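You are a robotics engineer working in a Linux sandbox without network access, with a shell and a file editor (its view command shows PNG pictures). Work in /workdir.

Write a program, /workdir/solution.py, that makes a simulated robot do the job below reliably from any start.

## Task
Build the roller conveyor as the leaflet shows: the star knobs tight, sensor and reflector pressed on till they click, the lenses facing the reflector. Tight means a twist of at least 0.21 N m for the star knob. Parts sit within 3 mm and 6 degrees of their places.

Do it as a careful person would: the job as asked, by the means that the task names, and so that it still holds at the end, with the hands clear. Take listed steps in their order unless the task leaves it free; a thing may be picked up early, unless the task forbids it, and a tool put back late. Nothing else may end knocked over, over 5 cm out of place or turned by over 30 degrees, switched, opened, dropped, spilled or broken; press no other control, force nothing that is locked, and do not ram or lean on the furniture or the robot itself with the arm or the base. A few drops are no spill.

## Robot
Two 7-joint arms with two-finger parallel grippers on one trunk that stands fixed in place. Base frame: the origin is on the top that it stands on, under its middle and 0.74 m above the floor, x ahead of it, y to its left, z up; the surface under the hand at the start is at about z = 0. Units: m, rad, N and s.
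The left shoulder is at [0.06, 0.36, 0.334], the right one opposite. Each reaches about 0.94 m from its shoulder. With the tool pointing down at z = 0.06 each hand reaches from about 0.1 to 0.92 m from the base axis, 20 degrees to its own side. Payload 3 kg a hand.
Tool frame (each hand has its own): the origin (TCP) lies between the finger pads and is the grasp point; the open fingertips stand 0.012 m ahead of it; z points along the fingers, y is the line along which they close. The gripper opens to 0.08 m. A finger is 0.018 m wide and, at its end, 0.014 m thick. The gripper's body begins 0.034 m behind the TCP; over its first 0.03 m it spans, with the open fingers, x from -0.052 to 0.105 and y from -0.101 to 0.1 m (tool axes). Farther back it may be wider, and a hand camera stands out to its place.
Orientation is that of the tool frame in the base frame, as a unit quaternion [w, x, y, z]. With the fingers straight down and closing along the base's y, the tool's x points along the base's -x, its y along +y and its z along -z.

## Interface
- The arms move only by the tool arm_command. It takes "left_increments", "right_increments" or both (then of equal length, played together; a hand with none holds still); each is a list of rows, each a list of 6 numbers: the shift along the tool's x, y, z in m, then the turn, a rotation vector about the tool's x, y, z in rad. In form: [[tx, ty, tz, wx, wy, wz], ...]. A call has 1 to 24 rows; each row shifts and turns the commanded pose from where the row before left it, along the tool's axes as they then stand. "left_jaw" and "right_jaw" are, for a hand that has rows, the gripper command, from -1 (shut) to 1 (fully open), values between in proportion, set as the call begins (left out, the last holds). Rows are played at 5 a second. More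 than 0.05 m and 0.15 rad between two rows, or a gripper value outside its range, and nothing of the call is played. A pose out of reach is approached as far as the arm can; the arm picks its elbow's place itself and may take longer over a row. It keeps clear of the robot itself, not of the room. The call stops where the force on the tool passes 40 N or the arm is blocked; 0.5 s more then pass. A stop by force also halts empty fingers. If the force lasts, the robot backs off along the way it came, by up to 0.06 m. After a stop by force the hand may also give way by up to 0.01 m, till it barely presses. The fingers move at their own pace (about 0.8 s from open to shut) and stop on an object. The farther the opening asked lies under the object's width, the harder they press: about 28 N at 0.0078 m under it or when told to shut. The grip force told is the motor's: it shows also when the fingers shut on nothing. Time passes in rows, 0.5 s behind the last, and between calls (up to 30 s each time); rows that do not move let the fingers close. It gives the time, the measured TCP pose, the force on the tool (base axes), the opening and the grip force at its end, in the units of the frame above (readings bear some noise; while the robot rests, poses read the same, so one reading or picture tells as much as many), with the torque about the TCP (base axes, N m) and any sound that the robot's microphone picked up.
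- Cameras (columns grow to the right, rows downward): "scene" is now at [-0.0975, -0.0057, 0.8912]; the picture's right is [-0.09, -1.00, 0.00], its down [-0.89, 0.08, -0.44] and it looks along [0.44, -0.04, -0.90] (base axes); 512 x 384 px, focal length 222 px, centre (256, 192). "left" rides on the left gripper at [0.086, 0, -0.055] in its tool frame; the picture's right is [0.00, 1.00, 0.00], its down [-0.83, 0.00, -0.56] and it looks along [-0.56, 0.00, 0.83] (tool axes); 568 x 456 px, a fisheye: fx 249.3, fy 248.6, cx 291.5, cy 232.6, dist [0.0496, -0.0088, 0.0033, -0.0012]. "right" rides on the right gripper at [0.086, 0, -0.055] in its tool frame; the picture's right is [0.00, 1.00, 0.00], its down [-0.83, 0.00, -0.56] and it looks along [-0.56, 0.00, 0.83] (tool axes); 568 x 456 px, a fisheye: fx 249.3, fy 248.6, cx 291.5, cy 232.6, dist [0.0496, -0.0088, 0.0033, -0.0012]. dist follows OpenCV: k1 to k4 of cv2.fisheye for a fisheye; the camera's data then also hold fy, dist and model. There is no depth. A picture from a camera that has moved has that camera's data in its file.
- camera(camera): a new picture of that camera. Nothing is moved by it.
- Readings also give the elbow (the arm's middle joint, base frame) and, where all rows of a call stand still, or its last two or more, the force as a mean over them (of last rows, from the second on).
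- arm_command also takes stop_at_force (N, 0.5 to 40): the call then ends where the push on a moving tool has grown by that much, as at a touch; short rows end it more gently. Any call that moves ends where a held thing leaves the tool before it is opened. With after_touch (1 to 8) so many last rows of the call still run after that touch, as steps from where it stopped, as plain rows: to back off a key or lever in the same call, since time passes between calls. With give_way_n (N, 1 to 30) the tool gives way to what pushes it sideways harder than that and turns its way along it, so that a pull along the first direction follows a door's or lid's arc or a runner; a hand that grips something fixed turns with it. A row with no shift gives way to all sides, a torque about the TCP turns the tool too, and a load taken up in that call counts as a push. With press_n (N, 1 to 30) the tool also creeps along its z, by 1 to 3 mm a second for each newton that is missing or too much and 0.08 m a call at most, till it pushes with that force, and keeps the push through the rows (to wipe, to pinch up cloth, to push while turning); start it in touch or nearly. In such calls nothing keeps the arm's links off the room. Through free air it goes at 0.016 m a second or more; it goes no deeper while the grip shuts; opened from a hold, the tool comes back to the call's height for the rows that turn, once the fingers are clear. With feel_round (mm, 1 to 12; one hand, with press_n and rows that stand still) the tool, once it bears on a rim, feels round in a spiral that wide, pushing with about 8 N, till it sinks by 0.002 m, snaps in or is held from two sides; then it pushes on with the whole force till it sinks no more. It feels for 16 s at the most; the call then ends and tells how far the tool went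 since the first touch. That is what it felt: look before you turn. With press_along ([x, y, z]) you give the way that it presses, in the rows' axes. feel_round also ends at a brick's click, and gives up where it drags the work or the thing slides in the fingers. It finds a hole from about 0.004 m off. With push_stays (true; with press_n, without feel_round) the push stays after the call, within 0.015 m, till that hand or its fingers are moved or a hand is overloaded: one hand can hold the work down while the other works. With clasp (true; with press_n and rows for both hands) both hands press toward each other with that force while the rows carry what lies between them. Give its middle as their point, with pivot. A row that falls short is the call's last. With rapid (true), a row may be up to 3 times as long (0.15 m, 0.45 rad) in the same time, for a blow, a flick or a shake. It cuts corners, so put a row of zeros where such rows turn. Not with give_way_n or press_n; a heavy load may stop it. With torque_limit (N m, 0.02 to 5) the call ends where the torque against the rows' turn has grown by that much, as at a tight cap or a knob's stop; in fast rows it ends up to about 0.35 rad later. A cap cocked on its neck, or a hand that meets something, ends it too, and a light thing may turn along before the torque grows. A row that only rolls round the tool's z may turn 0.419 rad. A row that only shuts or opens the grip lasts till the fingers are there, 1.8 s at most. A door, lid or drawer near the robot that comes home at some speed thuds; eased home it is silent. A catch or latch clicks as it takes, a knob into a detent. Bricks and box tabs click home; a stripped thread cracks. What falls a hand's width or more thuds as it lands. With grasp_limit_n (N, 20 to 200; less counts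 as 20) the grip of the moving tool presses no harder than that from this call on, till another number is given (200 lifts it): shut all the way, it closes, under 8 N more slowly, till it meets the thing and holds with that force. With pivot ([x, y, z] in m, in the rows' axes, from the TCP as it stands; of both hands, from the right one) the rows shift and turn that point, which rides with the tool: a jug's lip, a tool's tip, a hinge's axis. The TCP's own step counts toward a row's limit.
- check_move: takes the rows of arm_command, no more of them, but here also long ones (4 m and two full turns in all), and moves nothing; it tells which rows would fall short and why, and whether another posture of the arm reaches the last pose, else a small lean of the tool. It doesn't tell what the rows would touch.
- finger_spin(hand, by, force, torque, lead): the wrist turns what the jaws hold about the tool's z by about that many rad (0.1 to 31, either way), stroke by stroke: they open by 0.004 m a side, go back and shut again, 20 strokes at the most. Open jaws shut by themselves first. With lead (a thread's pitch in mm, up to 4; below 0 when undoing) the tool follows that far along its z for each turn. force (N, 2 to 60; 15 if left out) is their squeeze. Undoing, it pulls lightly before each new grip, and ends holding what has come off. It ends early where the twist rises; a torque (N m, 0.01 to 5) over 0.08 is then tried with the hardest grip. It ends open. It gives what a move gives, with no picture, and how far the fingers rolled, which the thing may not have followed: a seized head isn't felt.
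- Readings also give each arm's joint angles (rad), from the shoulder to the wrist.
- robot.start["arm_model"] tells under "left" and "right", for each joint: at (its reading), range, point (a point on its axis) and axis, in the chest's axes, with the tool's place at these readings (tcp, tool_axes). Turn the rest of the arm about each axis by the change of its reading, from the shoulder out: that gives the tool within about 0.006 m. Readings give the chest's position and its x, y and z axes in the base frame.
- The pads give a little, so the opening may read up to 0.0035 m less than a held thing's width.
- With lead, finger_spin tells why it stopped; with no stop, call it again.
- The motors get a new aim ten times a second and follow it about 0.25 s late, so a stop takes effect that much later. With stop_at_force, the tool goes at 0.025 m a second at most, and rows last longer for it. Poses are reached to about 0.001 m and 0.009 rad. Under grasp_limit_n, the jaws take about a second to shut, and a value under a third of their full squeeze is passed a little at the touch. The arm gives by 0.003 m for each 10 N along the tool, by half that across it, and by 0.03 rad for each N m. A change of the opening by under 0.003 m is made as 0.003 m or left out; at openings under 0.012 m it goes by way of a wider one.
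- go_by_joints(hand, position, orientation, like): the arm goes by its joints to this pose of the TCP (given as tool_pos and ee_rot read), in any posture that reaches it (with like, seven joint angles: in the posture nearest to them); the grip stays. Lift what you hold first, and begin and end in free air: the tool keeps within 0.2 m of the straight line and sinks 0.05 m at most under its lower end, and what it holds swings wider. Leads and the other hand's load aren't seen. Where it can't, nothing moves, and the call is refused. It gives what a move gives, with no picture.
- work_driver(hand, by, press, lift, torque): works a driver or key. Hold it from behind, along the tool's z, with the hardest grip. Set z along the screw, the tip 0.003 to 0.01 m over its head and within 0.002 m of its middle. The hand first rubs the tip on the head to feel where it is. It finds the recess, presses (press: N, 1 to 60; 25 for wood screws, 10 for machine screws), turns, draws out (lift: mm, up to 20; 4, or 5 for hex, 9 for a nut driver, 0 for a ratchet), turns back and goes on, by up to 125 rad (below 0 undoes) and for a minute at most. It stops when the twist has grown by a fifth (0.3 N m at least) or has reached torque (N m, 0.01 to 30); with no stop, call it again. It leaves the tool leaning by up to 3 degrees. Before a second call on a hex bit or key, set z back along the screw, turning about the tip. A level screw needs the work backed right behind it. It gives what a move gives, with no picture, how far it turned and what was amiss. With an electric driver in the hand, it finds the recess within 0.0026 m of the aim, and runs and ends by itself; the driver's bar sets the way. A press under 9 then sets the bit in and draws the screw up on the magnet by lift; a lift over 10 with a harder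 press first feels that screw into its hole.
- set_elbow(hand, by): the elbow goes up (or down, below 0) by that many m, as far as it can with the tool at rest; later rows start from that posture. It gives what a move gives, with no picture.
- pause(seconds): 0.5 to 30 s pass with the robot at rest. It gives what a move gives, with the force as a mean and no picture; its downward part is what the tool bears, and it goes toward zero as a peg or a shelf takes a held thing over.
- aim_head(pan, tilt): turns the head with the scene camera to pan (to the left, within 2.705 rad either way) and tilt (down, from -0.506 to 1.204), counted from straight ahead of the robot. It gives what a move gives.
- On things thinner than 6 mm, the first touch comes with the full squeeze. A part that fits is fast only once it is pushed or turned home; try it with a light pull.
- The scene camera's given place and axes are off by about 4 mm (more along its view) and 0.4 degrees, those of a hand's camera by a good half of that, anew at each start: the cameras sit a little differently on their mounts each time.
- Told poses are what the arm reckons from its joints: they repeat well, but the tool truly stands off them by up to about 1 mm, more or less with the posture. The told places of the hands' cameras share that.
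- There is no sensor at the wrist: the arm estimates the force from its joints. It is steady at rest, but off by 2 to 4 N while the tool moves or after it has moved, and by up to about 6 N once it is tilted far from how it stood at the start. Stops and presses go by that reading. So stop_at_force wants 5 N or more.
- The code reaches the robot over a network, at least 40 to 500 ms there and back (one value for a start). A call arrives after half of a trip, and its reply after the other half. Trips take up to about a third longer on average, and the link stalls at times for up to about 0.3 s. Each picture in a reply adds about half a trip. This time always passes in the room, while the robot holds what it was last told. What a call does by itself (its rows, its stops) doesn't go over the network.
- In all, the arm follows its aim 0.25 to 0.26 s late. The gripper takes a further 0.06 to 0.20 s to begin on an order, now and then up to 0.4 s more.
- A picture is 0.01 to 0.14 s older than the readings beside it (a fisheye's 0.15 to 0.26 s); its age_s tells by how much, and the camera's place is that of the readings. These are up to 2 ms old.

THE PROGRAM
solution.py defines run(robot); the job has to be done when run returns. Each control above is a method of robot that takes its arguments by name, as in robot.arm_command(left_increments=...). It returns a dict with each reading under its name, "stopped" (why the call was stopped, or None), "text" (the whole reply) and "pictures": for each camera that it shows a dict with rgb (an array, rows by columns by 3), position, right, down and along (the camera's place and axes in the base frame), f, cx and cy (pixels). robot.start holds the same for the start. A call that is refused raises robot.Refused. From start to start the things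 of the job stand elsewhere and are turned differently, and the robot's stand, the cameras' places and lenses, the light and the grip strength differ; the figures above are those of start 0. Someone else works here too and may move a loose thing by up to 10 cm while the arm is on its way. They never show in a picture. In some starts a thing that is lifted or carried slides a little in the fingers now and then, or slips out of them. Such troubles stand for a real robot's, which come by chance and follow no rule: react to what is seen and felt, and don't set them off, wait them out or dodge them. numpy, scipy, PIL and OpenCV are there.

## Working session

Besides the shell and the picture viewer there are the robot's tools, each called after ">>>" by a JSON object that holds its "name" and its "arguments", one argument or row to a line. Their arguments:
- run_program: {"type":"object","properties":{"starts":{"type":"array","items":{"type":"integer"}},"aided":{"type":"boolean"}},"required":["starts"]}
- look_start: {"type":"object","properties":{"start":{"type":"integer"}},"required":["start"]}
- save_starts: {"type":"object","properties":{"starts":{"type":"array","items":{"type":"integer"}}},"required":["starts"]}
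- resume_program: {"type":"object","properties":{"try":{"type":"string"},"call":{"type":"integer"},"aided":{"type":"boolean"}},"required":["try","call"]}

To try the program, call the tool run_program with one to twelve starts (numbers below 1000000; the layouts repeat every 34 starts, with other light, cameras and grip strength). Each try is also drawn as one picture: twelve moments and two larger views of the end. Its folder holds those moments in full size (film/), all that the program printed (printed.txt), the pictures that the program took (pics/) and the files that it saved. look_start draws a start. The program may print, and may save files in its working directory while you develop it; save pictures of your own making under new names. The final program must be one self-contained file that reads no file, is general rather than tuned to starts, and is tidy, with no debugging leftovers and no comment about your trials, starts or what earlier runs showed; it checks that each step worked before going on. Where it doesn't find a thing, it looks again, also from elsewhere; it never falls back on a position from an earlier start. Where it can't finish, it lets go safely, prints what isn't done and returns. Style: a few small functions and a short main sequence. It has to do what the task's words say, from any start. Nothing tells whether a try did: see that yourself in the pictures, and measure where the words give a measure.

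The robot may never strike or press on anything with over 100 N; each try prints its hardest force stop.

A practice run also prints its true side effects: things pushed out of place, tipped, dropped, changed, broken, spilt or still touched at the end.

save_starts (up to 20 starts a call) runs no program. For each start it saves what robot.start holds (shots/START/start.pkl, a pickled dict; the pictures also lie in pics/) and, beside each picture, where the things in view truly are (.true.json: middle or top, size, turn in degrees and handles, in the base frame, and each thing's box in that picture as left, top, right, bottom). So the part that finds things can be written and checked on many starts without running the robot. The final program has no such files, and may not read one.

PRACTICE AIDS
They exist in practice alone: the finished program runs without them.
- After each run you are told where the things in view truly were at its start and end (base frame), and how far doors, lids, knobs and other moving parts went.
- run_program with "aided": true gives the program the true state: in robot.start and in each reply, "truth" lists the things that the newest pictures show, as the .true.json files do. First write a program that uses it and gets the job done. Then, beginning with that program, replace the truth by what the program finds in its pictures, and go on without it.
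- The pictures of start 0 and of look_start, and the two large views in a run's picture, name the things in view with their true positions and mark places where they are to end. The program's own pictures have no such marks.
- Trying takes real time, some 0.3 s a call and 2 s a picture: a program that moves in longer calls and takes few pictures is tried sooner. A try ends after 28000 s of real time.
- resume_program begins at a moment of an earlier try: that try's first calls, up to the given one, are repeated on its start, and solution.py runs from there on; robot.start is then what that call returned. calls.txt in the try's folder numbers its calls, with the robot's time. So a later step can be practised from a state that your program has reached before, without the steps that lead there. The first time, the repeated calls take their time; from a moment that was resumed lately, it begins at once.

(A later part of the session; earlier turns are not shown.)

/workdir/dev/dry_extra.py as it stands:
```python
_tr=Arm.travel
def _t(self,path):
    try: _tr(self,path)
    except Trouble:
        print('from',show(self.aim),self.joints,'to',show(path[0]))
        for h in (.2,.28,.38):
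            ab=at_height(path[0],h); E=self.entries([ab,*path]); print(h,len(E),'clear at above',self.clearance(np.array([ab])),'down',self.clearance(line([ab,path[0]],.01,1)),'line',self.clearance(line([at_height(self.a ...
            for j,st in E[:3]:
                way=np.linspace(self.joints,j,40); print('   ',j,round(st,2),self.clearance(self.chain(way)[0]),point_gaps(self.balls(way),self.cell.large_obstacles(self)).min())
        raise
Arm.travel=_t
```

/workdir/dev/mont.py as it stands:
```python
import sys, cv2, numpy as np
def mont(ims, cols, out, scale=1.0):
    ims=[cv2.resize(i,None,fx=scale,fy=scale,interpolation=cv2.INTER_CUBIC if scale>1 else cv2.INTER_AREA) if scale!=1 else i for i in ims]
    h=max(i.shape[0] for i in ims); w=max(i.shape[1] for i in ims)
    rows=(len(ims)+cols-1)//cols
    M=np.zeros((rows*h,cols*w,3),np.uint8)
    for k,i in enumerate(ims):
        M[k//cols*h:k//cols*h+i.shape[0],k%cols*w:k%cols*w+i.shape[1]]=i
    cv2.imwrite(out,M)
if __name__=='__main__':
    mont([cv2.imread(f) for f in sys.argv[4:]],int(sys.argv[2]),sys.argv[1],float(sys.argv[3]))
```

```bash
cd /workdir && cat dev/src/6_take.py dev/src/7_fit.py dev/src/8_main.py
```

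```text
# ---------------------------------------------------------------- taking parts and setting them down

HOVER = 0.06
TABLE_EDGES = boxes((0, 800, 580, 700, 0, 20), (0, 800, -700, -580, 0, 20))


def spread_fingers(kind):
    return kind.width + 2 * kind.play


@lru_cache(maxsize=None)
def grasps(kind):
    """Tool poses in a part's axes, as (cost, pose, pose once the fingers have squared the part)."""
    result, hand = [], hand_boxes(spread_fingers(kind))
    tilts = [*product((0, -10, 10, -20, 20, -30, 30), (0, -5, 5, -9, 9, -13, 13)),
             *product((-38, 45, 55, 65), (0, -7, 7, -13, 13))]
    for skew, offset, height, (pitch, roll) in product((0, -10, 10, -20, 20, 28) if kind is KNOB else (0,),
                                                       kind.offsets, kind.heights, tilts):
        square = pointing_down(-offset * MM, 0, height * MM) @ turn(y=pitch * DEG) @ shift(z=-4 * MM * (abs(pitch) > 30))
        grasp = turn(z=skew * DEG) @ square @ shift(z=7 * MM) @ turn(x=roll * DEG) @ shift(z=-7 * MM)
        if gap(line([raised(grasp, 0.02), grasp], 0.005, 1)[:, None] @ hand, kind.solids) > 1.2 * MM:
            cost = (0.1 * kind.offsets.index(offset) + 0.2 * kind.heights.index(height)
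                    + 0.025 * (abs(skew) + abs(pitch)) + 0.1 * abs(roll))
            ways = [turn(z=2 * np.pi * k / kind.symmetry) for k in range(kind.symmetry)]
            result += [(cost, way @ grasp, way @ square) for way in ways]
    return result


def way_out(cell, thing):
    """The least level shift after which a thing can be lifted past the frame."""
    for length, angle in product((0, 0.01, 0.02, 0.03, 0.045), np.arange(8) * np.pi / 4):
        slide = shift(length * np.cos(angle), length * np.sin(angle))
        lift = line([slide @ thing.pose, raised(slide @ thing.pose, 0.07)], 0.01, 1)
        way = line([thing.pose, slide @ thing.pose], 0.004, 1)
        now = gap(thing.solids, cell.frame.solids)
        if (gap(lift[:, None] @ thing.kind.solids, cell.frame.solids) > 4 * MM
                and gap(way[:, None] @ thing.kind.solids, cell.solids(thing)) >= min(now, 0) - MM):
            return slide
    return np.eye(4)


def tightness(kind, path, obstacles):
    """The cost of the open hand's coming near things on a path."""
    room = gap(line(path, 0.012, 1)[:, None] @ hand_boxes(spread_fingers(kind)), obstacles, 8 * MM)
    return 2 * (1 - room / (8 * MM)) ** 2 if room > MM else np.inf


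def awkwardness(arm, path):
    """The cost of an arm's following a path."""
    entries = arm.entries(path)
    shunned = sum(norm(difference(path[0], bad) * LEVER) < 0.04 for bad in arm.shunned)
    if not entries or not any(arm.outlets(np.array([joints for joints, _ in entries[:16]]), path[0])):
        return np.inf
    return max(entries[0][1] - 0.5, 0) + 2 * shunned


def best_target(arm, kind, grip, targets, obstacles):
    """The target at which an arm can best put a part that it holds with this grip, as (cost, target)."""
    def costs(tool):
        yield 0.2 * abs(heading(tool @ turn(y=np.pi)))
        yield tightness(kind, [raised(tool, 0.05), tool], obstacles)
        yield awkwardness(arm, [raised(tool, 0.04), tool])

    return cheapest((target, costs(target @ inv(grip))) for target in targets)


def turnable(kind, grip):
    """A knob can be screwed on only if it is held along the tool's axis."""
    return kind is not KNOB or grip[2, 2] < -0.997


def choose(cell, things, targets):
    """The thing, the arm and the grasp that suit best, if possible so that it can go straight to a target."""
    kind, known = things[0].kind, {}
    slides = {thing: way_out(cell, thing) for thing in things}
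    around = {thing: cell.obstacles(thing) for thing in things}

    def once(key, function):
        if key not in known:
            known[key] = function()
        return known[key]

    def onward(thing, arm, grip):
        return min(best_target(arm, kind, grip, targets, around[thing])[0], 3) if turnable(kind, grip) else 3

    def costs(thing, arm, cost, grasp, square):
        yield cost + 0.2 * arm.parked
        tool, slide = thing.pose @ grasp, slides[thing]
        yield 0.3 * (arm.side * tool[1, 3] < -0.1) + apart(tool, (targets or [tool])[0])
        path = [raised(tool, HOVER), tool, slide @ tool, raised(slide @ tool, HOVER)]
        yield once((thing, grasp.tobytes()), lambda: tightness(kind, path, around[thing]))
        yield 0.5 * hidden((raised(tool, 0.03) @ arm.mount)[:3, 3], raised(thing.pose, kind.half[2])[None, :3, 3], around[thing])[0]
        if targets:
            yield once((arm, square.tobytes()), lambda: onward(thing, arm, inv(square)))
        yield once((thing, arm, grasp[:3, :3].tobytes()), lambda: awkwardness(arm, path))
        room = gap(tool @ hand_boxes(spread_fingers(kind)), SHOULDERS)
        if room < 0.014:
            yield 200 * (0.014 - room)
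            yield 0 if arm.allowed(tool) else np.inf

    _, best = cheapest(((thing, arm, grasp, square, slides[thing]), costs(thing, arm, cost, grasp, square))
                       for cost, grasp, square in grasps(kind) for thing in things for arm in cell.arms)
    return best


def look_at(cell, point, bearing):
    """A close picture of a point from a bearing, taken by the hand that gets there best, or None."""
    def costs(arm, cost, tool):
        yield cost + 0.5 * arm.parked + 0.2 * abs(heading(tool @ turn(y=np.pi)))
        camera = tool @ arm.mount
        sight = apply(inv(camera), point)
        screens = np.concatenate([tool @ finger_boxes(arm.opening), tool @ HAND, ROBOT_BODY, cell.leaflet.solids])
        in_view = sight[2] > 0.62 * norm(sight) and not hidden(camera[:3, 3], point[None], screens)[0]
        yield 0 if in_view and arm.clearance(tool[None]) > 0.012 else np.inf
        yield awkwardness(arm, [tool])

    tools = [(0.3 * abs(aside) + abs(pitch) + 10 * (distance - 0.1),
              shift(*point) @ turn(z=bearing) @ shift(distance, 0, distance) @ pointing_down(0, 0, 0, np.pi + aside)
              @ turn(y=pitch) @ shift(-0.086, 0, 0.055))
             for aside, pitch, distance in product(np.linspace(-1.5, 1.5, 7), (0, -0.4, 0.4), (0.11, 0.15))]
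    for _, (arm, tool) in islice(ranked(((arm, tool), costs(arm, cost, tool)) for cost, tool in tools for arm in cell.arms), 2):
        cell.use(arm)
        with suppress(NoWay):
            return views_from(arm, [tool])[0]
    return None


def confirm(cell, thing, views, doubt):
    """Measures a lying thing anew in those views in which it is not hidden."""
    blockers, outline = cell.solids(thing), apply(thing.pose, thing.kind.edges[:, 0])
    views = [view for view in views if np.mean(view.sharpness(outline, blockers) > 0) > 0.3]
    if views:
        place, share = fit(views, thing.kind, lengthwise(cell.resting(thing.kind, thing.pose)),
                           (doubt, doubt, 0.7, 0.5, 0.5, doubt), blockers, (2 + 2 * doubt, 4, 3, 2, 1.5))
        if share < 0.35:
            raise Trouble(f'the {thing.kind.name} is no longer where it was')
        thing.pose = place


def lens_showing(view, face):
    """How far the face of a sensor or reflector shows the lenses' colour; None if it is not well in view."""
    eye = apply(inv(face), view.camera[:3, 3])
    lens = np.mgrid[9.5:10, -2:2.1:2, 1:13:1.5].reshape(3, -1).T * MM
    return view.colour('lens', apply(face, lens)[None]).mean() if eye[0] > 0.25 * norm(eye) else None


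def find_front(cell, thing):
    """Turns the pose of a sensor or reflector so that its x points out of the face with the lenses."""
    inward, views, unseen = np.arctan2(*(cell.frame.pose - thing.pose)[1::-1, 3]), [], {0, 1, 2, 3}
    for bearing in inward + np.array([0, 2, -2, 1, -1, 3]):
        view = look_at(cell, thing.pose[:3, 3], bearing)
        if view is None:
            continue
        views.append(view)
        confirm(cell, thing, [view], 3)
        showing = {k: lens_showing(view, thing.pose @ turn(z=k * np.pi / 2)) for k in unseen}
        unseen = {k for k in unseen if (showing[k] or 0) > 0.3} or {k for k in unseen if showing[k] is None}
        if len(unseen) < 2:
            break
    if len(unseen) not in (1, 2):
        raise Trouble(f'the front of the {thing.kind.name} is not to be seen')
    faces = [thing.pose @ turn(z=k * np.pi / 2) for k in unseen]
    thing.pose = fit(views, thing.kind, faces, (1, 1, 0.5, 0.5, 0.5, 2), cell.solids(thing))[0]


def inspect(arm, view):
    """Measures how the held thing sits in the fingers, also after it has slid in them."""
    kind = arm.held.kind
    if not arm.holds():
        raise Trouble(f'the {kind.name} is not in the fingers')
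    start = arm.pose @ arm.grip
    place, share = fit([view], kind, lengthwise(start), (0.5, 0.4, 0.05, 0.05, 0.05, 0.3), NOTHING)
    slid, slid_share = fit([view], kind, [start], (4, 0.5, 3, 0.5, 5, 0.5), NOTHING, (16, 12, 8, 6, 4, 3, 2, 1.5))
    if slid_share > share + 0.12:
        place, share = slid, slid_share
    arm.grip = inv(arm.pose) @ place


def clear_around(cell, thing):
    """Moves the loose part that lies nearest to a thing out of the way."""
    others = [other for kind in (GUIDE, KNOB, SENSOR, REFLECTOR, END_STOP) for other in cell.loose(kind) if other is not thing]
    for other in sorted(others, key=lambda other: gap(other.solids, thing.solids, 0.2)):
        if gap(other.solids, thing.solids, 0.2) < 0.15 and choose(cell, [other], []):
            set_down(cell, take(cell, [other], []))
            return
    raise Trouble(f'no hand gets at the {thing.kind.name}')


def approach(cell, things, targets):
    """Brings an open hand over the thing that suits best; returns what was chosen."""
    for _ in range(6):
        choice = choose(cell, things, targets)
        if choice is None:
            clear_around(cell, things[0])
            continue
        thing, arm, grasp, _, slide = choice
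        tool = thing.pose @ grasp
        cell.use(arm)
        arm.set_fingers(spread_fingers(thing.kind))
        with suppress(NoWay):
            arm.travel([raised(tool, HOVER), tool, slide @ tool, raised(slide @ tool, HOVER)])
            return choice
    raise Trouble(f'no arm finds a way to the {things[0].kind.name}')


def take(cell, things, targets):
    """Picks one of the things up and returns the arm that holds it."""
    thing, arm, grasp, square, slide = approach(cell, things, targets)
    views = [arm.look()]
    confirm(cell, thing, views, 3)
    depth = thing.kind.half[2] - grasp[2, 3] + 0.012
    arm.move(raised(thing.pose @ grasp, depth + 0.012), rest=1)
    views.append(arm.look())
    confirm(cell, thing, views[1:], 1.5)
    confirm(cell, thing, views, 1)
    tool = thing.pose @ grasp
    arm.command([raised(tool, depth + 0.004), tool], stop_at_force=12)
    if apart(arm.pose, tool) > 3 * MM:
        raise Trouble(f'the fingers do not get round the {thing.kind.name}')
    arm.set_fingers(0)
    arm.held, arm.grip = thing, inv(square)
    if not arm.holds():
        raise Trouble(f'the fingers missed the {thing.kind.name}')
    arm.move(slide @ tool, raised(slide @ tool, 0.05), rest=1)
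    inspect(arm, arm.look())
    return arm


def release(arm, height=0.05):
    thing = arm.held
    thing.pose, arm.held = arm.pose @ arm.grip, None
    arm.set_fingers(spread_fingers(thing.kind))
    arm.move(raised(arm.aim, height), rest=1)


def set_down(cell, arm):
    """Stands the held thing on a free spot of the table, where a hand gets at it well."""
    thing, kind = arm.held, arm.held.kind
    now, others = arm.pose @ arm.grip, np.concatenate([cell.obstacles(thing)[1:], TABLE_EDGES])
    around = boxes((-45, 45, -45, 45, 0, 10), (-100, 100, -100, 100, 30, 100))

    def costs(spot):
        yield norm(difference(now, spot) * LEVER) + 10 * max(0.33 - np.hypot(spot[0, 3] - 0.06, abs(spot[1, 3]) - 0.36), 0)
        room = gap(spot @ kind.solids, others, 0.06)
        yield 20 * (0.06 - room) + (gap(spot @ around, others) < 0) if room > 0.02 else np.inf
        yield best_target(arm, kind, arm.grip, [spot], cell.obstacles(thing))[0]

    spots = [shift(x, y, kind.half[2]) @ turn(z=heading(now) + k * np.pi / 2)
             for x, y, k in product(np.arange(0.2, 0.63, 0.03), np.arange(-0.51, 0.52, 0.03), range(4))]
    for _, spot in islice(ranked((spot, costs(spot)) for spot in spots), 0, 12, 3):
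        tool = spot @ inv(arm.grip)
        with suppress(NoWay):
            arm.travel([raised(tool, 0.04), tool])
            arm.move(raised(tool, 0.008))
            arm.command([raised(tool, -1.5 * MM)], step=0.002, stop_at_force=6)
            release(arm)
            thing.pose = upright(thing.pose, kind.half[2])
            return
    raise Trouble(f'there is no free spot for the {kind.name}')


def fetch(cell, things, targets):
    """Gets a thing into a hand so that it can be put at one of the targets; returns the arm and that target."""
    for _ in range(3):
        if things[0].kind in (SENSOR, REFLECTOR):
            find_front(cell, things[0])
        arm = take(cell, things, targets)
        things = [arm.held]
        cost, target = best_target(arm, arm.held.kind, arm.grip, targets, cell.obstacles(arm.held))
        if cost < np.inf and turnable(arm.held.kind, arm.grip):
            return arm, target
        set_down(cell, arm)
    raise Trouble(f'no grip on the {things[0].kind.name} suits its place')


def let_go(cell):
    """Frees the working hand after a mishap: what it still holds is set down, then it opens and rises."""
    arm = min(cell.arms, key=lambda arm: arm.parked)
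    if arm.holds():
        try:
            arm.move(raised(arm.aim, 0.04), stop_at_force=12)
            set_down(cell, arm)
        except Trouble:
            arm.command([at_height(arm.aim, 0.013)], stop_at_force=8)
    arm.held = None
    arm.set_fingers(max(arm.opening, arm.width + 0.008))
    arm.command([at_height(arm.aim, max(arm.aim[2, 3], 0.15))])


# ---------------------------------------------------------------- fitting the parts

TIGHT = 0.38  # N m: the twist that a star knob is given, with a margin for the reading's error
PITCH = 0.001
THREAD_TURNS = 6
LOBE = np.pi / 3
ROUND_KNOB = 0.04  # the opening at which the fingers pass round a knob
MOST_PUSH = 0.04  # by which the leaflet may be moved


def aligned(cell, arm, target):
    """The tool pose that brings the held thing to its target, from one picture of both it and the frame."""
    view = arm.look()
    inspect(arm, view)
    blockers = np.concatenate([cell.solids(cell.frame, arm.held), arm.pose @ arm.grip @ arm.held.kind.solids])
    frame, share = fit([view], FRAME, [cell.frame.pose], (1.5, 1.5, 0.7, 0.15, 0.15, 0.25), blockers)
    return (frame if share > 0.4 else cell.frame.pose) @ inv(cell.frame.pose) @ target @ inv(arm.grip)


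def lower(cell, arm, target, depth, left):
    """Lowers the held thing into its seat of some depth till no more than `left` remains; returns the tool's goal."""
    tool = target @ inv(arm.grip)
    arm.travel([raised(tool, depth + 0.015), tool])
    for _ in range(3):
        arm.move(raised(aligned(cell, arm, target), depth + 0.003), rest=1, stop_at_force=10)
        tool = aligned(cell, arm, target)
        arm.command([raised(tool, depth + 0.001), raised(tool, -0.002)], step=0.002, stop_at_force=8)
        if arm.holds() and arm.pose[2, 3] - tool[2, 3] > left:
            arm.press(8, rest=2, feel_round=2.5)
        if not arm.holds():
            raise Trouble(f'the {arm.held.kind.name} has left the fingers')
        if arm.pose[2, 3] - tool[2, 3] < left:
            return tool
        arm.move(at_height(arm.aim, tool[2, 3] + depth + 0.012), rest=1)
    raise Trouble(f'the {arm.held.kind.name} does not go in')


def lay_in(cell, arm, target, depth):
    lower(cell, arm, target, depth, 0.003)


def press_on(cell, arm, target, depth):
    """Pushes the held sensor or reflector onto its peg till it clicks."""
    cell.heard = ''
    lower(cell, arm, target, depth, depth - 0.003)
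    for push in (15, 24, 30):
        arm.press(push, rest=10)
        if 'snap' in cell.heard or 'click' in cell.heard:
            return
    raise Trouble(f'the {arm.held.kind.name} does not click')


def roll_range(arm, tool):
    """How far back and on the hand is free to roll from a pose, in whole lobes of a knob."""
    def free(angle):
        poses = line([tool, tool @ turn(z=angle / 2), tool @ turn(z=angle)], 1, 0.15)
        room = gap(poses[:, None] @ hand_boxes(ROUND_KNOB), arm.cell.obstacles(arm.held))
        joints = arm.track(arm.joints[None], poses)
        return room > 3 * MM and arm.strain(joints)[0] < np.inf and np.minimum(joints - arm.low, arm.high - joints)[0, -1, 6] > 0.1

    back, on = (next(k for k in (3, 2, 1, 0) if k == 0 or free(sign * k * LOBE)) for sign in (-1, 1))
    if back + on == 0:
        raise Trouble('the hand has no room to turn the star knob')
    while back + on > 4:
        back, on = (back - 1, on) if back > on else (back, on - 1)
    return -back * LOBE, on * LOBE


def roll_open(arm, centre, start, end):
    """Lets a knob go and rolls the hand round it."""
    arm.set_fingers(ROUND_KNOB)
    arm.move(*[centre @ turn(z=angle) for angle in np.linspace(start, end, 3)], angle=0.4)


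def screw_on(cell, arm, target, depth):
    """Starts the held knob on its stud and turns it, stroke by stroke, till two strokes in a row find it tight."""
    tool = lower(cell, arm, target, depth, depth - 0.0045)
    centre = pointing_down(*(tool @ arm.grip)[:2, 3], target[2, 3] + 0.011, heading(tool @ turn(y=np.pi)))
    back, on = roll_range(arm, centre)
    turned, snug, end = 0.0, False, 0.0
    while turned < 2 * np.pi * (THREAD_TURNS + 4):
        start = end - LOBE * np.floor((end - back + 0.1) / LOBE)
        roll_open(arm, raised(centre, PITCH * max(THREAD_TURNS - turned / (2 * np.pi), 0)), end, start)
        arm.set_fingers(0)
        if not arm.holds():
            raise Trouble('the star knob has left its stud')
        before, goals = arm.pose, [arm.aim @ turn(z=share * (on - start)) for share in (0.5, 1)]
        stroke = partial(arm.press, 6) if turned < 2 * np.pi else arm.command
        stopped = stroke(goals, angle=0.08 if snug else 0.4, torque_limit=TIGHT)['stopped']
        end = start + (difference(before, arm.pose)[5] + 0.5) % (2 * np.pi) - 0.5
        if stopped and snug and end - start < 0.4:
            roll_open(arm, centre, end, end - LOBE * round(end / LOBE))
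            arm.grip = inv(centre) @ shift(*centre[:2, 3], target[2, 3]) @ turn(z=heading(centre))
            return
        if end - start > 2:
            centre[:2, 3] = (before + arm.pose)[:2, 3] / 2
        turned, snug = turned + max(end - start, 0.1), bool(stopped)
    raise Trouble('the star knob does not get tight')


def sits(cell, thing, target, views):
    """Tells whether a thing that was let go shows in its place, and notes where it is."""
    kind, blockers = thing.kind, cell.solids(thing)
    expected = shift(*target[:3, 3]) @ turn(z=heading(thing.pose))
    place, share = fit(views, kind, lengthwise(expected), (1, 1, 0.3, 0.2, 0.2, 1), blockers)
    astray, astray_share = fit(views, kind, [thing.pose, raised(thing.pose, 0.006)], (3, 3, 4, 4, 4, 4), blockers,
                               (12, 8, 6, 4, 3, 2, 1.5))
    thing.pose = astray if astray_share > share + 0.12 else place
    return max(share, astray_share) > 0.35 and apart(thing.pose, target) < 2.8 * MM and thing.pose[2, 2] > np.cos(4 * DEG)


def check_seat(cell, arm, thing, target):
    """Looks whether a thing sits in its place, in doubt also from another side."""
    views = [arm.look()]
    if not sits(cell, thing, target, views):
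        bearing = np.arctan2(*(views[0].camera - target)[1::-1, 3]) + 1.2
        views += filter(None, [look_at(cell, target[:3, 3], bearing)])
        if not sits(cell, thing, target, views):
            raise Trouble(f'the {thing.kind.name} does not sit in its place')
    thing.fitted = True


def clear_frame(cell):
    """Takes parts that lie inside the frame out of it before the rollers shut them in."""
    inside = cell.frame.pose @ boxes((-50, 50, -185, 185, -60, -30))
    for thing in list(cell.things):
        if thing.kind in STOCK and not thing.fitted and gap(thing.solids, inside) < 0:
            set_down(cell, take(cell, [thing], []))


def make_room(cell):
    """Slides the leaflet back a little if it leans where the hand has to work over the far rail."""
    find_leaflet(cell)
    spots = [(26, 18, 90), *[(y, 37, yaw) for y in STUDS for yaw in (-30, 30)]]
    hands = np.array([cell.frame.pose @ pointing_down(RAIL_MIDDLE * MM, y * MM, z * MM, yaw * DEG) @ hand_boxes(0.04)
                      for y, z, yaw in spots])
    leaflet, spare = cell.leaflet, MOST_PUSH - cell.pushed
    if gap(hands, leaflet.solids) > 3 * MM or spare < 5 * MM:
        return
    way = next((way for way in np.arange(0.01, spare, 0.005)
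                if gap(hands, leaflet.pose @ shift(way) @ LEAFLET.solids) > 8 * MM), spare)
    before, after = (leaflet.pose @ pointing_down(x, 0, 0.076) @ turn(y=-25 * DEG) for x in (0.017, 0.027 + way))
    arm = min(cell.arms, key=lambda arm: awkwardness(arm, [before, after]) + 0.2 * arm.parked)
    cell.use(arm)
    arm.set_fingers(OPEN)
    arm.travel([raised(before, 0.04), before, after])
    arm.command([before, after], stop_at_force=12)
    cell.pushed += way
    arm.move(before, raised(before, 0.04))
    find_leaflet(cell)


# ---------------------------------------------------------------- the job

@dataclass
class Step:
    name: str
    kind: Kind
    place: tuple  # x, y, z in mm and the turn in degrees, in the frame's axes
    depth: float  # of its seat
    fasten: callable
    prepare: callable = None

    def targets(self, frame):
        ways = 1 if self.fasten is press_on else self.kind.symmetry
        return [frame @ shift(*np.array(self.place[:3]) * MM) @ turn(z=(self.place[3] + 360 * k / ways) * DEG)
                for k in range(ways)]


STEPS = [
    Step('drive roller', DRIVE_ROLLER, (0, NOTCHES[0], -8.5, 0), 0.012, lay_in, clear_frame),
    *[Step(f'steel roller {k}', STEEL_ROLLER, (0, NOTCHES[k], -8.5, 0), 0.012, lay_in, clear_frame) for k in range(1, 7)],
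    Step('far side guide', GUIDE, (RAIL_MIDDLE, 26, 8, 90), 0.028, lay_in, make_room),
    Step('near side guide', GUIDE, (-RAIL_MIDDLE, 26, 8, 90), 0.028, lay_in),
    *[Step(f'star knob {k + 1}', KNOB, (x, y, 27.5, 0), 0.012, screw_on)
      for k, (y, x) in enumerate(product(STUDS, (RAIL_MIDDLE, -RAIL_MIDDLE)))],
    Step('light sensor', SENSOR, (RAIL_MIDDLE, PEG, 18, 180), 0.011, press_on),
    Step('reflector', REFLECTOR, (-RAIL_MIDDLE, PEG, 18, 0), 0.011, press_on),
    Step('end stop', END_STOP, (0, SLOT, -1, 0), 0.024, lay_in)]


def carry_out(cell, step):
    if step.prepare:
        step.prepare(cell)
    if not cell.loose(step.kind):
        raise Trouble(f'no loose {step.kind.name} is to be seen')
    arm, target = fetch(cell, cell.loose(step.kind), step.targets(cell.frame.pose))
    thing = arm.held
    step.fasten(cell, arm, target, step.depth)
    release(arm)
    check_seat(cell, arm, thing, target)


def install(cell, step):
    """Carries a step out; after a mishap it lets go, looks the table over and tries again."""
    for attempt in range(4):
        try:
            if attempt:
                look_again(cell, attempt)
            return carry_out(cell, step)
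        except Trouble as trouble:
            print(f'{step.name}: {trouble}')
            let_go(cell)
    raise Trouble(f'gave up on the {step.name}')


def run(robot):
    cell, open_steps = Cell(robot), list(STEPS)
    try:
        survey(cell)
        while open_steps:
            install(cell, open_steps[0])
            open_steps.pop(0)
    except Trouble as trouble:
        print(f'Stopped: {trouble}. Not done: {", ".join(step.name for step in open_steps)}.')
    for arm in cell.arms:
        arm.command([at_height(arm.aim, max(arm.aim[2, 3], 0.25))])
```

```bash
cd /workdir && cat dev/debug.py dev/m_twist.py dev/build.sh; cat dev/dry.py; ls dev
```

```text
# ---- development logging
import pickle, time, traceback
np.set_printoptions(precision=2, suppress=True, linewidth=220)
LOG = open('log.txt', 'w'); SHOTS = []; CELL = []; NCALL = [0]
def log(*a):
    t = CELL[0].state.get('time', 0) if CELL else 0
    _print(f'[{t:6.1f} #{NCALL[0]}]', *a, file=LOG, flush=True)
def show(P): 
    return f'{P[:3,3]*1000}{Rotation.from_matrix(P[:3,:3]).as_rotvec()/DEG}'
def dshow(A, B):
    d = difference(A, B); return f'{d[:3]*1000}{d[3:]/DEG}'
_init = Cell.__init__
def _i(self, robot):
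    _init(self, robot); CELL[:] = [self]
Cell.__init__ = _i
_ir = Arm.verdict
def _r(self, w):
    NCALL[0] += 1; r = _ir(self, w)
    if 'every row' not in r: log('check', show(w[-1]), r.split('short:')[-1][:200])
    return r
Arm.verdict = _r
_do = Cell.do
def _d(self, control, **kw):
    NCALL[0] += 1; r = _do(self, control, **kw)
    side = kw.get('hand') or ('left' if 'left_increments' in kw else 'right')
    opts = {k: v for k, v in kw.items() if 'increments' not in k and k not in ('like', 'position', 'orientation')}
    known = ('stops so far', 'time', 'left_', 'right_', 'chest', 'head', 'stopped', 'text', 'pictures', 'truth')
    extra = {k: v for k, v in r.items() if not k.startswith(known) and 'joints allow' not in k}
    SNAP[NCALL[0]] = snapshot()
    if control == 'go_by_joints': extra['like'] = np.array(kw['like']); extra['off'] = round(abs(extra['like'] - r[side + '_joint angles']).max(), 2)
    if r['stopped'] and 'asked' not in r['stopped']: extra['q'] = np.array(r[side + '_joint angles'])
    log(control, side, len(kw.get(side + '_increments', [])), opts, np.array(r[side + '_tool_pos']) * 1000, 'F', np.array(r[side + '_force']), 'T', r[side + '_ft_torque'][2], 'w', r[side + '_width'], (r['stopped'] or '').replace('; the commanded pose now lies on the row\'s line, as far along as the tool got', ''), extra or '')
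    return r
Cell.do = _d
_look = Arm.look
def _l(self):
    robot = self.cell.robot; got = []
    class Spy:
        def camera(s, **k):
            got.append(robot.camera(**k)); return got[0]
    self.cell.robot = Spy()
    try: v = _look(self)
    finally: self.cell.robot = robot
    NCALL[0] += 1; v.n = len(SHOTS); tr = got[0].get('truth')
    if isinstance(tr, dict): tr = tr.get('things', tr)
    SHOTS.append(dict(truth=tr, name=self.name, call=NCALL[0], pic={k: x for k, x in v.lens.items() if k != 'rgb'}, tool=self.pose, mount=self.mount, width=float(self.reading('width')), fits=[]))
    log('look', self.name, v.n); return v
Arm.look = _l
SNAP = {}
KINDS = [FRAME, LEAFLET, *RACKS, *STOCK]
def snapshot():
    c = CELL[0]
    ix = lambda t: None if t is None else c.things.index(t) if t in c.things else None
    return dict(things=[(KINDS.index(t.kind), {k: v for k, v in vars(t).items() if k != 'kind'}) for t in c.things], model=c.robot.start['arm_model'],
                arms=[{k: (ix(v) if k == 'held' else v) for k, v in vars(a).items() if k in ('aim', 'agreed', 'opening', 'held', 'grip', 'mount', 'parked', 'solids', 'links')} for a in c.arms])
def restore(robot, folder, call):
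    snaps = pickle.load(open(f'/workdir/runs/{folder}/snaps.pkl', 'rb')); s = snaps[min(k for k in snaps if k > call) if call + 1 in snaps and False else max(k for k in snaps if k <= call)]
    robot.start.setdefault('arm_model', s['model'])
    robot.start['pictures'] = pickle.load(open('/workdir/shots/0/start.pkl', 'rb'))['pictures']
    c = Cell(robot); NCALL[0] = call
    for k, v in s['things']:
        t = Thing(KINDS[k], v['pose']); vars(t).update(v); c.things.append(t)
    c.frame, c.leaflet = [next(t for t in c.things if t.kind is k) for k in (FRAME, LEAFLET)]
    for a, v in zip(c.arms, s['arms']):
        vars(a).update(v); a.held = None if v['held'] is None else c.things[v['held']]; a.aim = a.pose
    return c
QUIET = []
_find = Cell.find
def _f(self, kind, views, *a, **k):
    QUIET.append(1)
    try: r = _find(self, kind, views, *a, **k)
    finally: QUIET.pop()
    log('find', kind.name, [v.n for v in views], [show(p) for p in r]); return r
Cell.find = _f
_fit = fit
def true_error(kind, place, truth):
    c = [t for t in truth or [] if t['name'] == kind.name]
    if not c: return ''
    t = min(c, key=lambda t: norm(place[:3, 3] - t['centre']))
    err = (place[:3, 3] - t['centre']) * 1000
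    return f"ERR {np.round(err @ place[:3, :3], 1)} yaw {(heading(place) / DEG - t['yaw'] + 15) % 30 - 15:.1f} tilt {np.arccos(min(1, abs(place[2, 2]))) / DEG:.1f}/{t['tilt']}"
def fit(views, kind, start, spread, blockers, *a, **k):
    r = _fit(views, kind, start, spread, blockers, *a, **k); start = start[0]
    if len(views) <= 3 and not QUIET:
        log('   fit', kind.name, [v.n for v in views], dshow(start, r[0]), f'{r[1]:.2f}', true_error(kind, r[0], SHOTS[views[-1].n]['truth']))
        for v in views: SHOTS[v.n]['fits'].append((kind.name, start, r[0], r[1], np.float32(blockers), spread))
    return r
def save_state(name='state.pkl'):
    c = CELL[0]
    pickle.dump(dict(things=[(t.kind.name, t.kind.half, t.pose, t.fitted) for t in c.things], mounts=[a.mount for a in c.arms]), open(name, 'wb'))
def finish():
    pickle.dump(SHOTS, open('shots.pkl', 'wb'))
    pickle.dump(SNAP, open('snaps.pkl', 'wb'))
    if CELL: save_state()
_print = print
def print(*a):
    log('PRINT', *a); _print(*a)
_run = run
def run(robot):
    try:
        _run(robot)
    except Exception:
        log(traceback.format_exc()); _print(traceback.format_exc()[-300:])
    finally:
        finish()


KNOBS = []
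_release = release
def release(arm, *a):
    if arm.held.kind is KNOB and arm.pose[2, 3] > .08: KNOBS.append((arm, arm.aim))
    _release(arm, *a)
_co = carry_out
def carry_out(cell, step):
    log('STEP', step.name); _co(cell, step)
_main = run
def run(robot):
    _main(robot); cell = CELL[0]; log('JOB OVER')
    for arm, tool in KNOBS[1:3]:
        cell.use(arm); arm.set_fingers(ROUND_KNOB); arm.travel([raised(tool, .05), tool]); arm.move(tool, rest=1); arm.set_fingers(0)
        T = [arm.reading('ft_torque')[2]]
        for k in range(12):
            arm.command([arm.aim @ turn(z=-(.04 if k < 6 else .2))], angle=.4, rest=3); T.append(arm.reading('ft_torque')[2])
        arm.set_fingers(ROUND_KNOB); T.append(arm.reading('ft_torque')[2]); arm.move(raised(arm.aim, .06))
        log('TWIST', np.array(T))
#!/bin/bash
# usage: build.sh [extra files...]
cd /workdir; cat dev/src/[1-9]_*.py "$@" > solution.py; python3 -m py_compile solution.py && wc -l solution.py
"""dry run of the planner with a kinematic fake robot: python3 dev/dry.py main.py starts..."""
import sys, time, traceback; sys.path.insert(0,'/workdir/dev')
from data import *
exec(code()+(open(sys.argv[1]).read() if sys.argv[1]!='-' else ''))
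np.set_printoptions(precision=1,suppress=True,linewidth=200)
import os; VERB=os.environ.get('V')
LEAF=pickle.load(open('/workdir/dev/leaf.pkl','rb'))
def log(*a):
    if VERB: print(*a)
def show(P): return f'{P[:3,3]*1000}{Rotation.from_matrix(P[:3,:3]).as_rotvec()/DEG}'
dshow=lambda a,b:''
save_state=lambda *a:None
def world(s):
    T=truth(s); F=shift(.407,round((LEAF[s][0][1,3]-.043)/.1)*.1+.043,.06); W={FRAME:[F]}
    L=F@LEAF[s][1]; W[LEAFLET]=[shift(L[0,3],L[1,3],.006)@turn(z=heading(L))]
    while gap(W[LEAFLET][0]@LEAFLET.solids,F@FRAME.solids)<0: W[LEAFLET][0]=shift(.002)@W[LEAFLET][0]
    if s==27: T.append(dict(name='light sensor',centre=[.183,-.384,.018],yaw=-113))
    for k in STOCK:
        W[k]=[shift(*t['centre'][:2],k.height)@turn(z=(t['yaw']+{END_STOP:90,SENSOR:-90,REFLECTOR:90}.get(k,0))*DEG) for t in T if t['name']==k.name]
    R=W[DRIVE_ROLLER]+W[STEEL_ROLLER]
    for k,sg in zip(RACKS,(1,-1)):
        r=[p for p in R if (p[1,3]-F[1,3])*sg>0]; W[k]=[shift(*np.mean([p[:2,3] for p in r],0),.011)@turn(z=heading(r[0]))]
    return W
class Fake:
    class Refused(Exception): pass
    def __init__(s,n):
        s.start=pickle.load(open(f'/workdir/shots/{n}/start.pkl','rb')); s.st={k:v for k,v in s.start.items() if k not in('pictures',)}; s.t=0; s.calls=0; s.notes=[]; s.aims={}
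    def arm(s,n): return [a for a in CELL[0].arms if a.name==n][0]
    def put(s,a,q):
        P=a.chain(q[None])[0][0]; s.st=dict(s.st); s.st[a.name+'_joint angles']=q; s.st[a.name+'_tool_pos']=P[:3,3]
        s.st[a.name+'_ee_rot']=np.roll(Rotation.from_matrix(P[:3,:3]).as_quat(),1); s.st.update(stopped=None,text='tight click',time=s.t,heard='snap'); s.calls+=1; return s.st
    def rows(s,a,rows):
        P=a.aim; ps=[P]
        for r in rows: P=P@pose(r[:3],r[3:]); ps.append(P)
        return line(ps,.02,.1)
    def arm_command(s,**k):
        n='left' if 'left_increments' in k else 'right'; a=s.arm(n); P=s.aims.get(n,a.pose); ps=[P]
        for r in k[n+'_increments']:
            assert norm(r[:3])<=.05 and (norm(r[3:])<=.15 or (norm(r[:5])==0 and abs(r[5])<=.419)),r
            P=P@pose(r[:3],r[3:]); ps.append(P)
        s.aims[n]=P; ps=line(ps,.02,.1); tr=a.track(a.joints[None],ps)[0]; s.t+=.2*len(k[n+'_increments'])+.8
        if (tr<a.low).any() or (tr>a.high).any(): s.notes.append(f'LIMIT {n} {show(P)}')
        room=a.room(a.balls(tr)).min()
        if room<-.005: s.notes.append(f'LINK {room:.3f} {show(P)}')
        if 'torque_limit' in k:
            s.spins=getattr(s,'spins',0)+1
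            if s.spins%4 in (3,0): s.aims.pop(n); st=s.put(a,a.joints); st['stopped']='torque now the measured one'; return st
        st=s.put(a,tr[-1])
        if n+'_jaw' in k:
            w=(k[n+'_jaw']+1)*.04
            if w<.001:
                t=min((t for t in a.cell.things if t.kind in STOCK),key=lambda t:apart(t.pose,P)); w=(a.held or t).kind.width-.001
            st[n+'_width']=w
        return st
    def check_move(s,**k):
        n='left' if 'left_increments' in k else 'right'; a=s.arm(n); tr=a.track(a.joints[None],s.rows(a,k[n+'_increments']))[0]; s.t+=.3
        if gap(s.rows(a,k[n+'_increments'])[-1]@hand_boxes(a.opening),SHOULDERS)<.005: return dict(text='no')
        return dict(text='another posture' if (tr<a.low).any() or (tr>a.high).any() else 'every row is in reach')
    def go_by_joints(s,hand,position,orientation,like):
        a=s.arm(hand); s.t+=3; s.aims.pop(hand,None); return s.put(a,np.array(like))
    def finger_spin(s,hand,**k):
        a=s.arm(hand); s.t+=10; return s.put(a,a.joints)
    def pause(s,**k): return s.st
CELL=[]; _init=Cell.__init__
def _i(self,robot): _init(self,robot); CELL[:]=[self]
Cell.__init__=_i
class V0:
    def __init__(s,a): s.camera=a.pose@a.mount; s.a=a
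    def colour(s,name,pts):
        k=min((SENSOR,REFLECTOR),key=lambda k:min([norm(t.pose[:3,3]-pts[0].mean(0)) for t in s.a.cell.things if t.kind is k]))
        t=[t for t in s.a.cell.things if t.kind is k][0]
        return np.array(float(apply(inv(t.pose),pts[0]).mean(0)[0]>.008))
Arm.look=lambda self:V0(self)
def fit(views,kind,start,*a,**k): return min(start,key=lambda p:-p[0,:3]@W[kind][0][0,:3]) if kind in (SENSOR,REFLECTOR) else start[0],.9
def confirm(*a): pass
def sweep(views,kind,*a,**k): return [(W[kind][0],1)]
def calibrate(arm,views,frame): return W[FRAME][0]
Cell.find=lambda self,kind,views,count,*a,**k:[W[kind][0]@shift(self.pushed)] if kind is LEAFLET else [shift(np.mean(a[0][:2]),np.mean(a[0][2:]),kind.height)] if a else W[kind][:count]
def look_again(cell,attempt): pass
import builtins
def print(*a,**k):
    if 'flush' in k or VERB: builtins.print(*a,**k)
    else: CELL[0].robot.notes.append('!!'+' '.join(map(str,a)))
_choose=choose
def choose(cell,things,targets):
    t0=time.time(); r=_choose(cell,things,targets)
    if r is None: cell.robot.notes.append(f'nochoice {things[0].kind.name} {time.time()-t0:.0f}s'); return r
    thing,arm,g,sq,sl=r[:5]; T=thing.pose@g
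    ang=Rotation.from_matrix((turn(z=-heading(T@turn(y=np.pi)))@T@turn(y=np.pi))[:3,:3]).as_rotvec()/DEG
    room=gap(line([raised(T,.06),T],.01,1)[:,None]@hand_boxes(spread_fingers(thing.kind)),cell.obstacles(thing))*1000
    odd=abs(ang).max()>35 or room<2 or time.time()-t0>20
    txt=f"{thing.kind.name.split()[-1]}{np.round(thing.pose[:2,3]*1000).astype(int)} {arm.name[0]} yaw{heading(T@turn(y=np.pi))/DEG:.0f} tilt{np.round(ang[:2]).astype(int)} off{np.round(g[[0,2],3]*1000)} slide{np.round(sl[:2,3]*1000).astype(int)} room{room:.1f} {time.time()-t0:.0f}s"
    log(txt)
    if odd: cell.robot.notes.append(txt)
    return r
_sd=set_down
def set_down(cell,arm,*a):
    t=arm.held; _sd(cell,arm,*a); cell.robot.notes.append(f'setdown{np.round(t.pose[:2,3]*1000).astype(int)}')
def check_seat(cell,arm,thing,target): thing.pose=target; thing.fitted=True
_rr=roll_range
def roll_range(arm,tool):
    r=_rr(arm,tool)
    if r[1]-r[0]<3: arm.cell.robot.notes.append(f'range{np.round(np.array(r)/DEG)}')
    return r
if VERB and os.path.exists('/workdir/dev/dry_extra.py'): exec(open('/workdir/dev/dry_extra.py').read())
for s in map(int,sys.argv[2:]):
    SEED=s; W=world(s); R=Fake(s); t0=time.time()
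    try: run(R); res='ok'
    except BaseException as e:
        res='FAIL '+repr(e)
        if VERB or not isinstance(e,(Trouble,SystemExit)): traceback.print_exc()
    print(s,res,f'sim{R.t:.0f}s real{time.time()-t0:.0f}s calls{R.calls} push{CELL[0].pushed*1000:.0f}',' | '.join(dict.fromkeys(n[:75] for n in R.notes))[:420],flush=True)
ba.pkl
ba.py
build.sh
cal.pkl
chk.py
crop.py
data.py
debug.py
dry.py
dry_extra.py
geo.py
kin.py
leaf.pkl
lg.sh
lib0.py
m_exp1.py
m_survey.py
m_twist.py
mont.py
ov.py
src
sub.py
tov.py
```

```bash
cd /workdir && ls runs/023_start7 | head -20; grep -n "TWIST" runs/023_*/log.txt | cut -c1-220; grep -n "STEP star knob 2" -A400 runs/023_start7/log.txt | grep -n "torque_limit" | head -16 | cut -c1-260
```

```text
calls.txt
film
film.png
log.txt
pics
printed.txt
shots.pkl
snaps.pkl
solution.py
state.pkl
runs/023_start10/log.txt:864:[1167.8 #702] TWIST [ 0.07 -0.3  -0.25 -0.31 -0.31 -0.35 -0.24 -0.19  0.02 -0.12 -0.04 -0.09 -0.08 -0.08]
runs/023_start10/log.txt:886:[1203.2 #726] TWIST [-0.11 -0.56 -0.69 -0.62 -0.58 -0.4  -0.55 -0.25 -0.19 -0.23 -0.19 -0.28 -0.25 -0.24]
runs/023_start23/log.txt:849:[1161.0 #680] TWIST [ 0.11 -0.14 -0.28 -0.39 -0.02 -0.28 -0.03 -0.02 -0.1   0.01  0.05  0.01  0.    0.02]
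runs/023_start23/log.txt:870:[1192.2 #702] TWIST [ 0.17 -0.1  -0.18 -0.09  0.11 -0.06 -0.01 -0.06  0.14  0.11  0.    0.02 -0.01 -0.13]
runs/023_start27/log.txt:926:[1396.7 #764] TWIST [ 0.09  0.11  0.    0.   -0.03 -0.04 -0.02  0.25  0.11  0.06  0.21  0.13  0.05  0.03]
runs/023_start27/log.txt:948:[1433.4 #787] TWIST [ 0.   -0.33 -0.29 -0.01 -0.17  0.02 -0.18 -0.13  0.02 -0.01 -0.11 -0.13 -0.04 -0.19]
runs/023_start30/log.txt:1088:[1696.1 #963] TWIST [ 0.03 -0.18  0.07 -0.1   0.11 -0.1  -0.12 -0.09  0.11  0.17  0.3   0.05  0.1   0.07]
runs/023_start30/log.txt:1107:[1720.5 #982] TWIST [ 0.2   0.16 -0.09  0.14 -0.02 -0.05 -0.12  0.16  0.12  0.38  0.26  0.29  0.14  0.07]
runs/023_start31/log.txt:929:[1427.2 #771] TWIST [ 0.17  0.04  0.15 -0.11  0.    0.29  0.01  0.16  0.12  0.1   0.08  0.12  0.08  0.04]
runs/023_start31/log.txt:951:[1466.8 #794] TWIST [ 0.08 -0.2  -0.25 -0.19 -0.14 -0.32 -0.16  0.    0.11  0.19  0.2   0.15  0.1   0.1 ]
runs/023_start7/log.txt:981:[1540.2 #791] TWIST [ 0.1  -0.39 -0.41 -0.17 -0.31 -0.31 -0.05 -0.1  -0.08 -0.19 -0.17 -0.08 -0.1  -0.11]
runs/023_start7/log.txt:1003:[1580.0 #814] TWIST [ 0.26 -0.21  0.1  -0.07 -0.23 -0.21 -0.12  0.04  0.12  0.04 -0.03  0.1   0.07  0.07]
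33:545-[ 792.8 #419] arm_command left 8 {'press_n': 6, 'press_along': [0.004005943916785092, -0.0019879721683896427, 0.9999900001399981], 'torque_limit': 0.38} [329.4 188.4 103.6] F [-8.7  2.3  3.4] T -0.11 w 0.0274  {'stops so far': '3, the hardest at 40 N'}
37:549-[ 801.6 #423] arm_command left 8 {'press_n': 6, 'press_along': [-0.0020119718323941805, -0.00399394408478282, 0.9999900001399981], 'torque_limit': 0.38} [330.9 188.4 101.3] F [-4.7  2.9  5.9] T -0.15 w 0.0274  {'stops so far': '3, the hardest at 40 N'}
41:553-[ 809.6 #427] arm_command left 8 {'torque_limit': 0.38} [330.5 188.5 101. ] F [-2.8  0.2 -1.2] T -0.09 w 0.0274  {'stops so far': '3, the hardest at 40 N'}
45:557-[ 817.3 #431] arm_command left 8 {'torque_limit': 0.38} [330.9 188.6 101.8] F [2.2 1.6 0.2] T -0.08 w 0.0274  {'stops so far': '3, the hardest at 40 N'}
49:561-[ 825.0 #435] arm_command left 8 {'torque_limit': 0.38} [330.9 188.5 101.4] F [ 4.2 -4.  -1.1] T -0.11 w 0.0274  {'stops so far': '3, the hardest at 40 N'}
53:565-[ 833.0 #439] arm_command left 8 {'torque_limit': 0.38} [331.  188.5 101.2] F [ 3.1 -1.5 -0.7] T -0.01 w 0.0274  {'stops so far': '3, the hardest at 40 N'}
57:569-[ 840.8 #443] arm_command left 8 {'torque_limit': 0.38} [330.6 188.6 101. ] F [-0.9 -1.9 -1.4] T -0.13 w 0.0274  {'stops so far': '3, the hardest at 40 N'}
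61:573-[ 848.8 #447] arm_command left 8 {'torque_limit': 0.38} [330.7 188.5  99.7] F [0.9 0.3 0.7] T -0.01 w 0.0274  {'stops so far': '3, the hardest at 40 N'}
65:577-[ 856.4 #451] arm_command left 8 {'torque_limit': 0.38} [331.  188.7  99.3] F [-0.2 -2.3 -1.3] T -0.17 w 0.0274  {'stops so far': '3, the hardest at 40 N'}
69:581-[ 865.1 #455] arm_command left 8 {'torque_limit': 0.38} [330.6 188.5  98.9] F [ 0.8 -0.9 -5.3] T -0.02 w 0.0274  {'stops so far': '3, the hardest at 40 N'}
73:585-[ 874.8 #459] arm_command left 8 {'torque_limit': 0.38} [331.2 188.4  98.6] F [ 3.4 -0.8  1.3] T -0.24 w 0.0274  {'stops so far': '3, the hardest at 40 N'}
77:589-[ 883.7 #463] arm_command left 8 {'torque_limit': 0.38} [330.7 188.7  98.2] F [ 0.2 -3.3 -6. ] T -0.21 w 0.0274  {'stops so far': '3, the hardest at 40 N'}
81:593-[ 891.6 #467] arm_command left 8 {'torque_limit': 0.38} [331.  188.7  98.5] F [ 2.  -3.4  1.9] T 0.2 w 0.0276 stopped in row 3 (left hand): the torque grew by the amount asked; the commanded pose is now the measured one {'stops so far': '3, the hardest 
85:597-[ 897.3 #471] arm_command left 24 {'torque_limit': 0.38} [331.1 188.7  98.4] F [-2.2  4.6  5.7] T -0.57 w 0.0276 stopped in row 2 (left hand): the torque grew by the amount asked; the commanded pose is now the measured one {'stops so far': '3, the harde
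127:639-[ 965.2 #502] arm_command right 12 {'press_n': 6, 'press_along': [0.003999980000099998, 3.9999800004371225e-06, 0.9999920000399998], 'torque_limit': 0.38} [482.9 -50.1 103.4] F [-1.6 -0.6  3.8] T 0.03 w 0.0274  {'stops so far': '3, the hardest at 40 N'
131:643-[ 975.6 #506] arm_command right 12 {'press_n': 6, 'press_along': [-0.006001933978726234, -0.0019939780662410443, 0.9999800002199976], 'torque_limit': 0.38} [482.9 -49.8 100.8] F [-1.5 -3.2  4.4] T -0.02 w 0.0274  {'stops so far': '3, the hardest at 40 
```

```bash
cd /workdir && cat dev/tov.py; grep -n "STEP reflector" -A200 runs/023_start31/log.txt | grep -E "look|fit" | head -24 | cut -c1-200; python3 dev/tov.py 3 55 4 refl runs/023_start31 101n 107n 108n 109n 110n 111n
```

```text
"""tov.py cols radius scale name dir looks... : crops round a thing with the model drawn at its TRUE pose"""
import sys; sys.path.insert(0,'/workdir/dev')
from data import *
from mont import mont
exec(code())
K={k.name:k for k in STOCK}
cols,r,sc=map(int,sys.argv[1:4]); kind=[k for n,k in K.items() if sys.argv[4] in n][0]; ims=[]
for a in sys.argv[5:]:
    if a.startswith('runs'): V,st=shots(a,globals()); continue
    v=V[int(a.rstrip('n'))]; c=[t for t in v.truth if t['name']==kind.name]
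    f=[f for f in v.fits if f[0]==kind.name]
    t=min(c,key=lambda t:norm(f[0][2][:3,3]-t['centre'])) if f else c[0]
    P=shift(*t['centre'])@turn(z=(t['yaw']+{END_STOP:90,SENSOR:-90,REFLECTOR:90}.get(kind,0))*DEG)
    im=overlay(v,[] if a.endswith('n') else [(kind.edges,P,NOTHING)],sc,(P[:3,3],r))
    cv2.putText(im,a,(3,14),0,.5,(0,255,255),1); ims.append(im)
mont(ims,cols,'/workdir/v/a.png')
785-[1201.6 #646] look left 101
786-[1201.6 #646]    fit reflector [101] [ 0.5   0.83 -0.28][-0.22 -0.64 -1.58] 0.63 ERR [-0.8  1.1 -0.3] yaw -0.7 tilt 0.7/0
792-[1214.5 #652] look left 102
794-[1218.4 #655] look left 103
798-[1229.0 #661] look right 104
800-[1232.9 #664] look right 105
802-[1236.9 #667] look right 106
812-[1262.7 #673] look left 107
813-[1262.7 #673]    fit reflector [107] [-0.01  0.33  0.04][-0.12 -0.39 -1.22] 0.62 ERR [-1.1  0.8  0.1] yaw 0.6 tilt 0.4/0
816-[1274.5 #677] look left 108
817-[1274.5 #677]    fit reflector [108] [-0.42 -0.91 -0.55][-0.15  0.08  0.68] 0.50 ERR [-1.5 -0.1 -0.5] yaw 1.3 tilt 0.2/0
820-[1279.6 #681] look left 109
821-[1279.6 #681]    fit reflector [109] [-0.09  1.44 -0.36][-0.25 -0.05  3.67] 0.60 ERR [-1.5  1.4 -0.3] yaw 5.0 tilt 0.3/0
827-[1295.5 #690] look right 110
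828-[1295.5 #690]    fit reflector [110] [ 0.46 -1.07 -0.04][-0.17 -0.13 -2.87] 0.60 ERR [-1.1  0.3 -0. ] yaw 2.1 tilt 0.2/0
841-[1328.8 #707] look left 111
842-[1328.8 #707]    fit reflector [111] [-1.12 -0.15 -0.15][ 0.09  0.48 -0.26] 0.78 ERR [ 0.1 -0.3 -0.2] yaw 0.8 tilt 0.5/0
844-[1330.4 #709] look left 112
845-[1330.4 #709]    fit reflector [112] [-0.28  0.16 -0.82][0.09 0.36 0.28] 0.70 ERR [-0.2 -0.2 -0.8] yaw 1.1 tilt 0.4/0
846-[1330.4 #709]    fit reflector [111, 112] [ 0.18 -0.1  -0.43][0.12 0.56 0.  ] 0.74 ERR [ 0.  -0.3 -0.4] yaw 1.1 tilt 0.6/0
850-[1335.4 #713] look left 113
851-[1335.4 #713]    fit reflector [113] [-0.93 -0.52 -0.01][-0.    0.01 -0.07] 0.54 ERR [-1.  -0.6 -0.8] yaw -0.1 tilt 0.4/0
852-[1335.4 #713]    fit reflector [113] [-0.96 -0.48  1.56][0.16 2.81 0.11] 0.74 ERR [-1.1 -0.5  0.7] yaw 0.1 tilt 3.2/0
855-[1342.7 #717] look left 114
```

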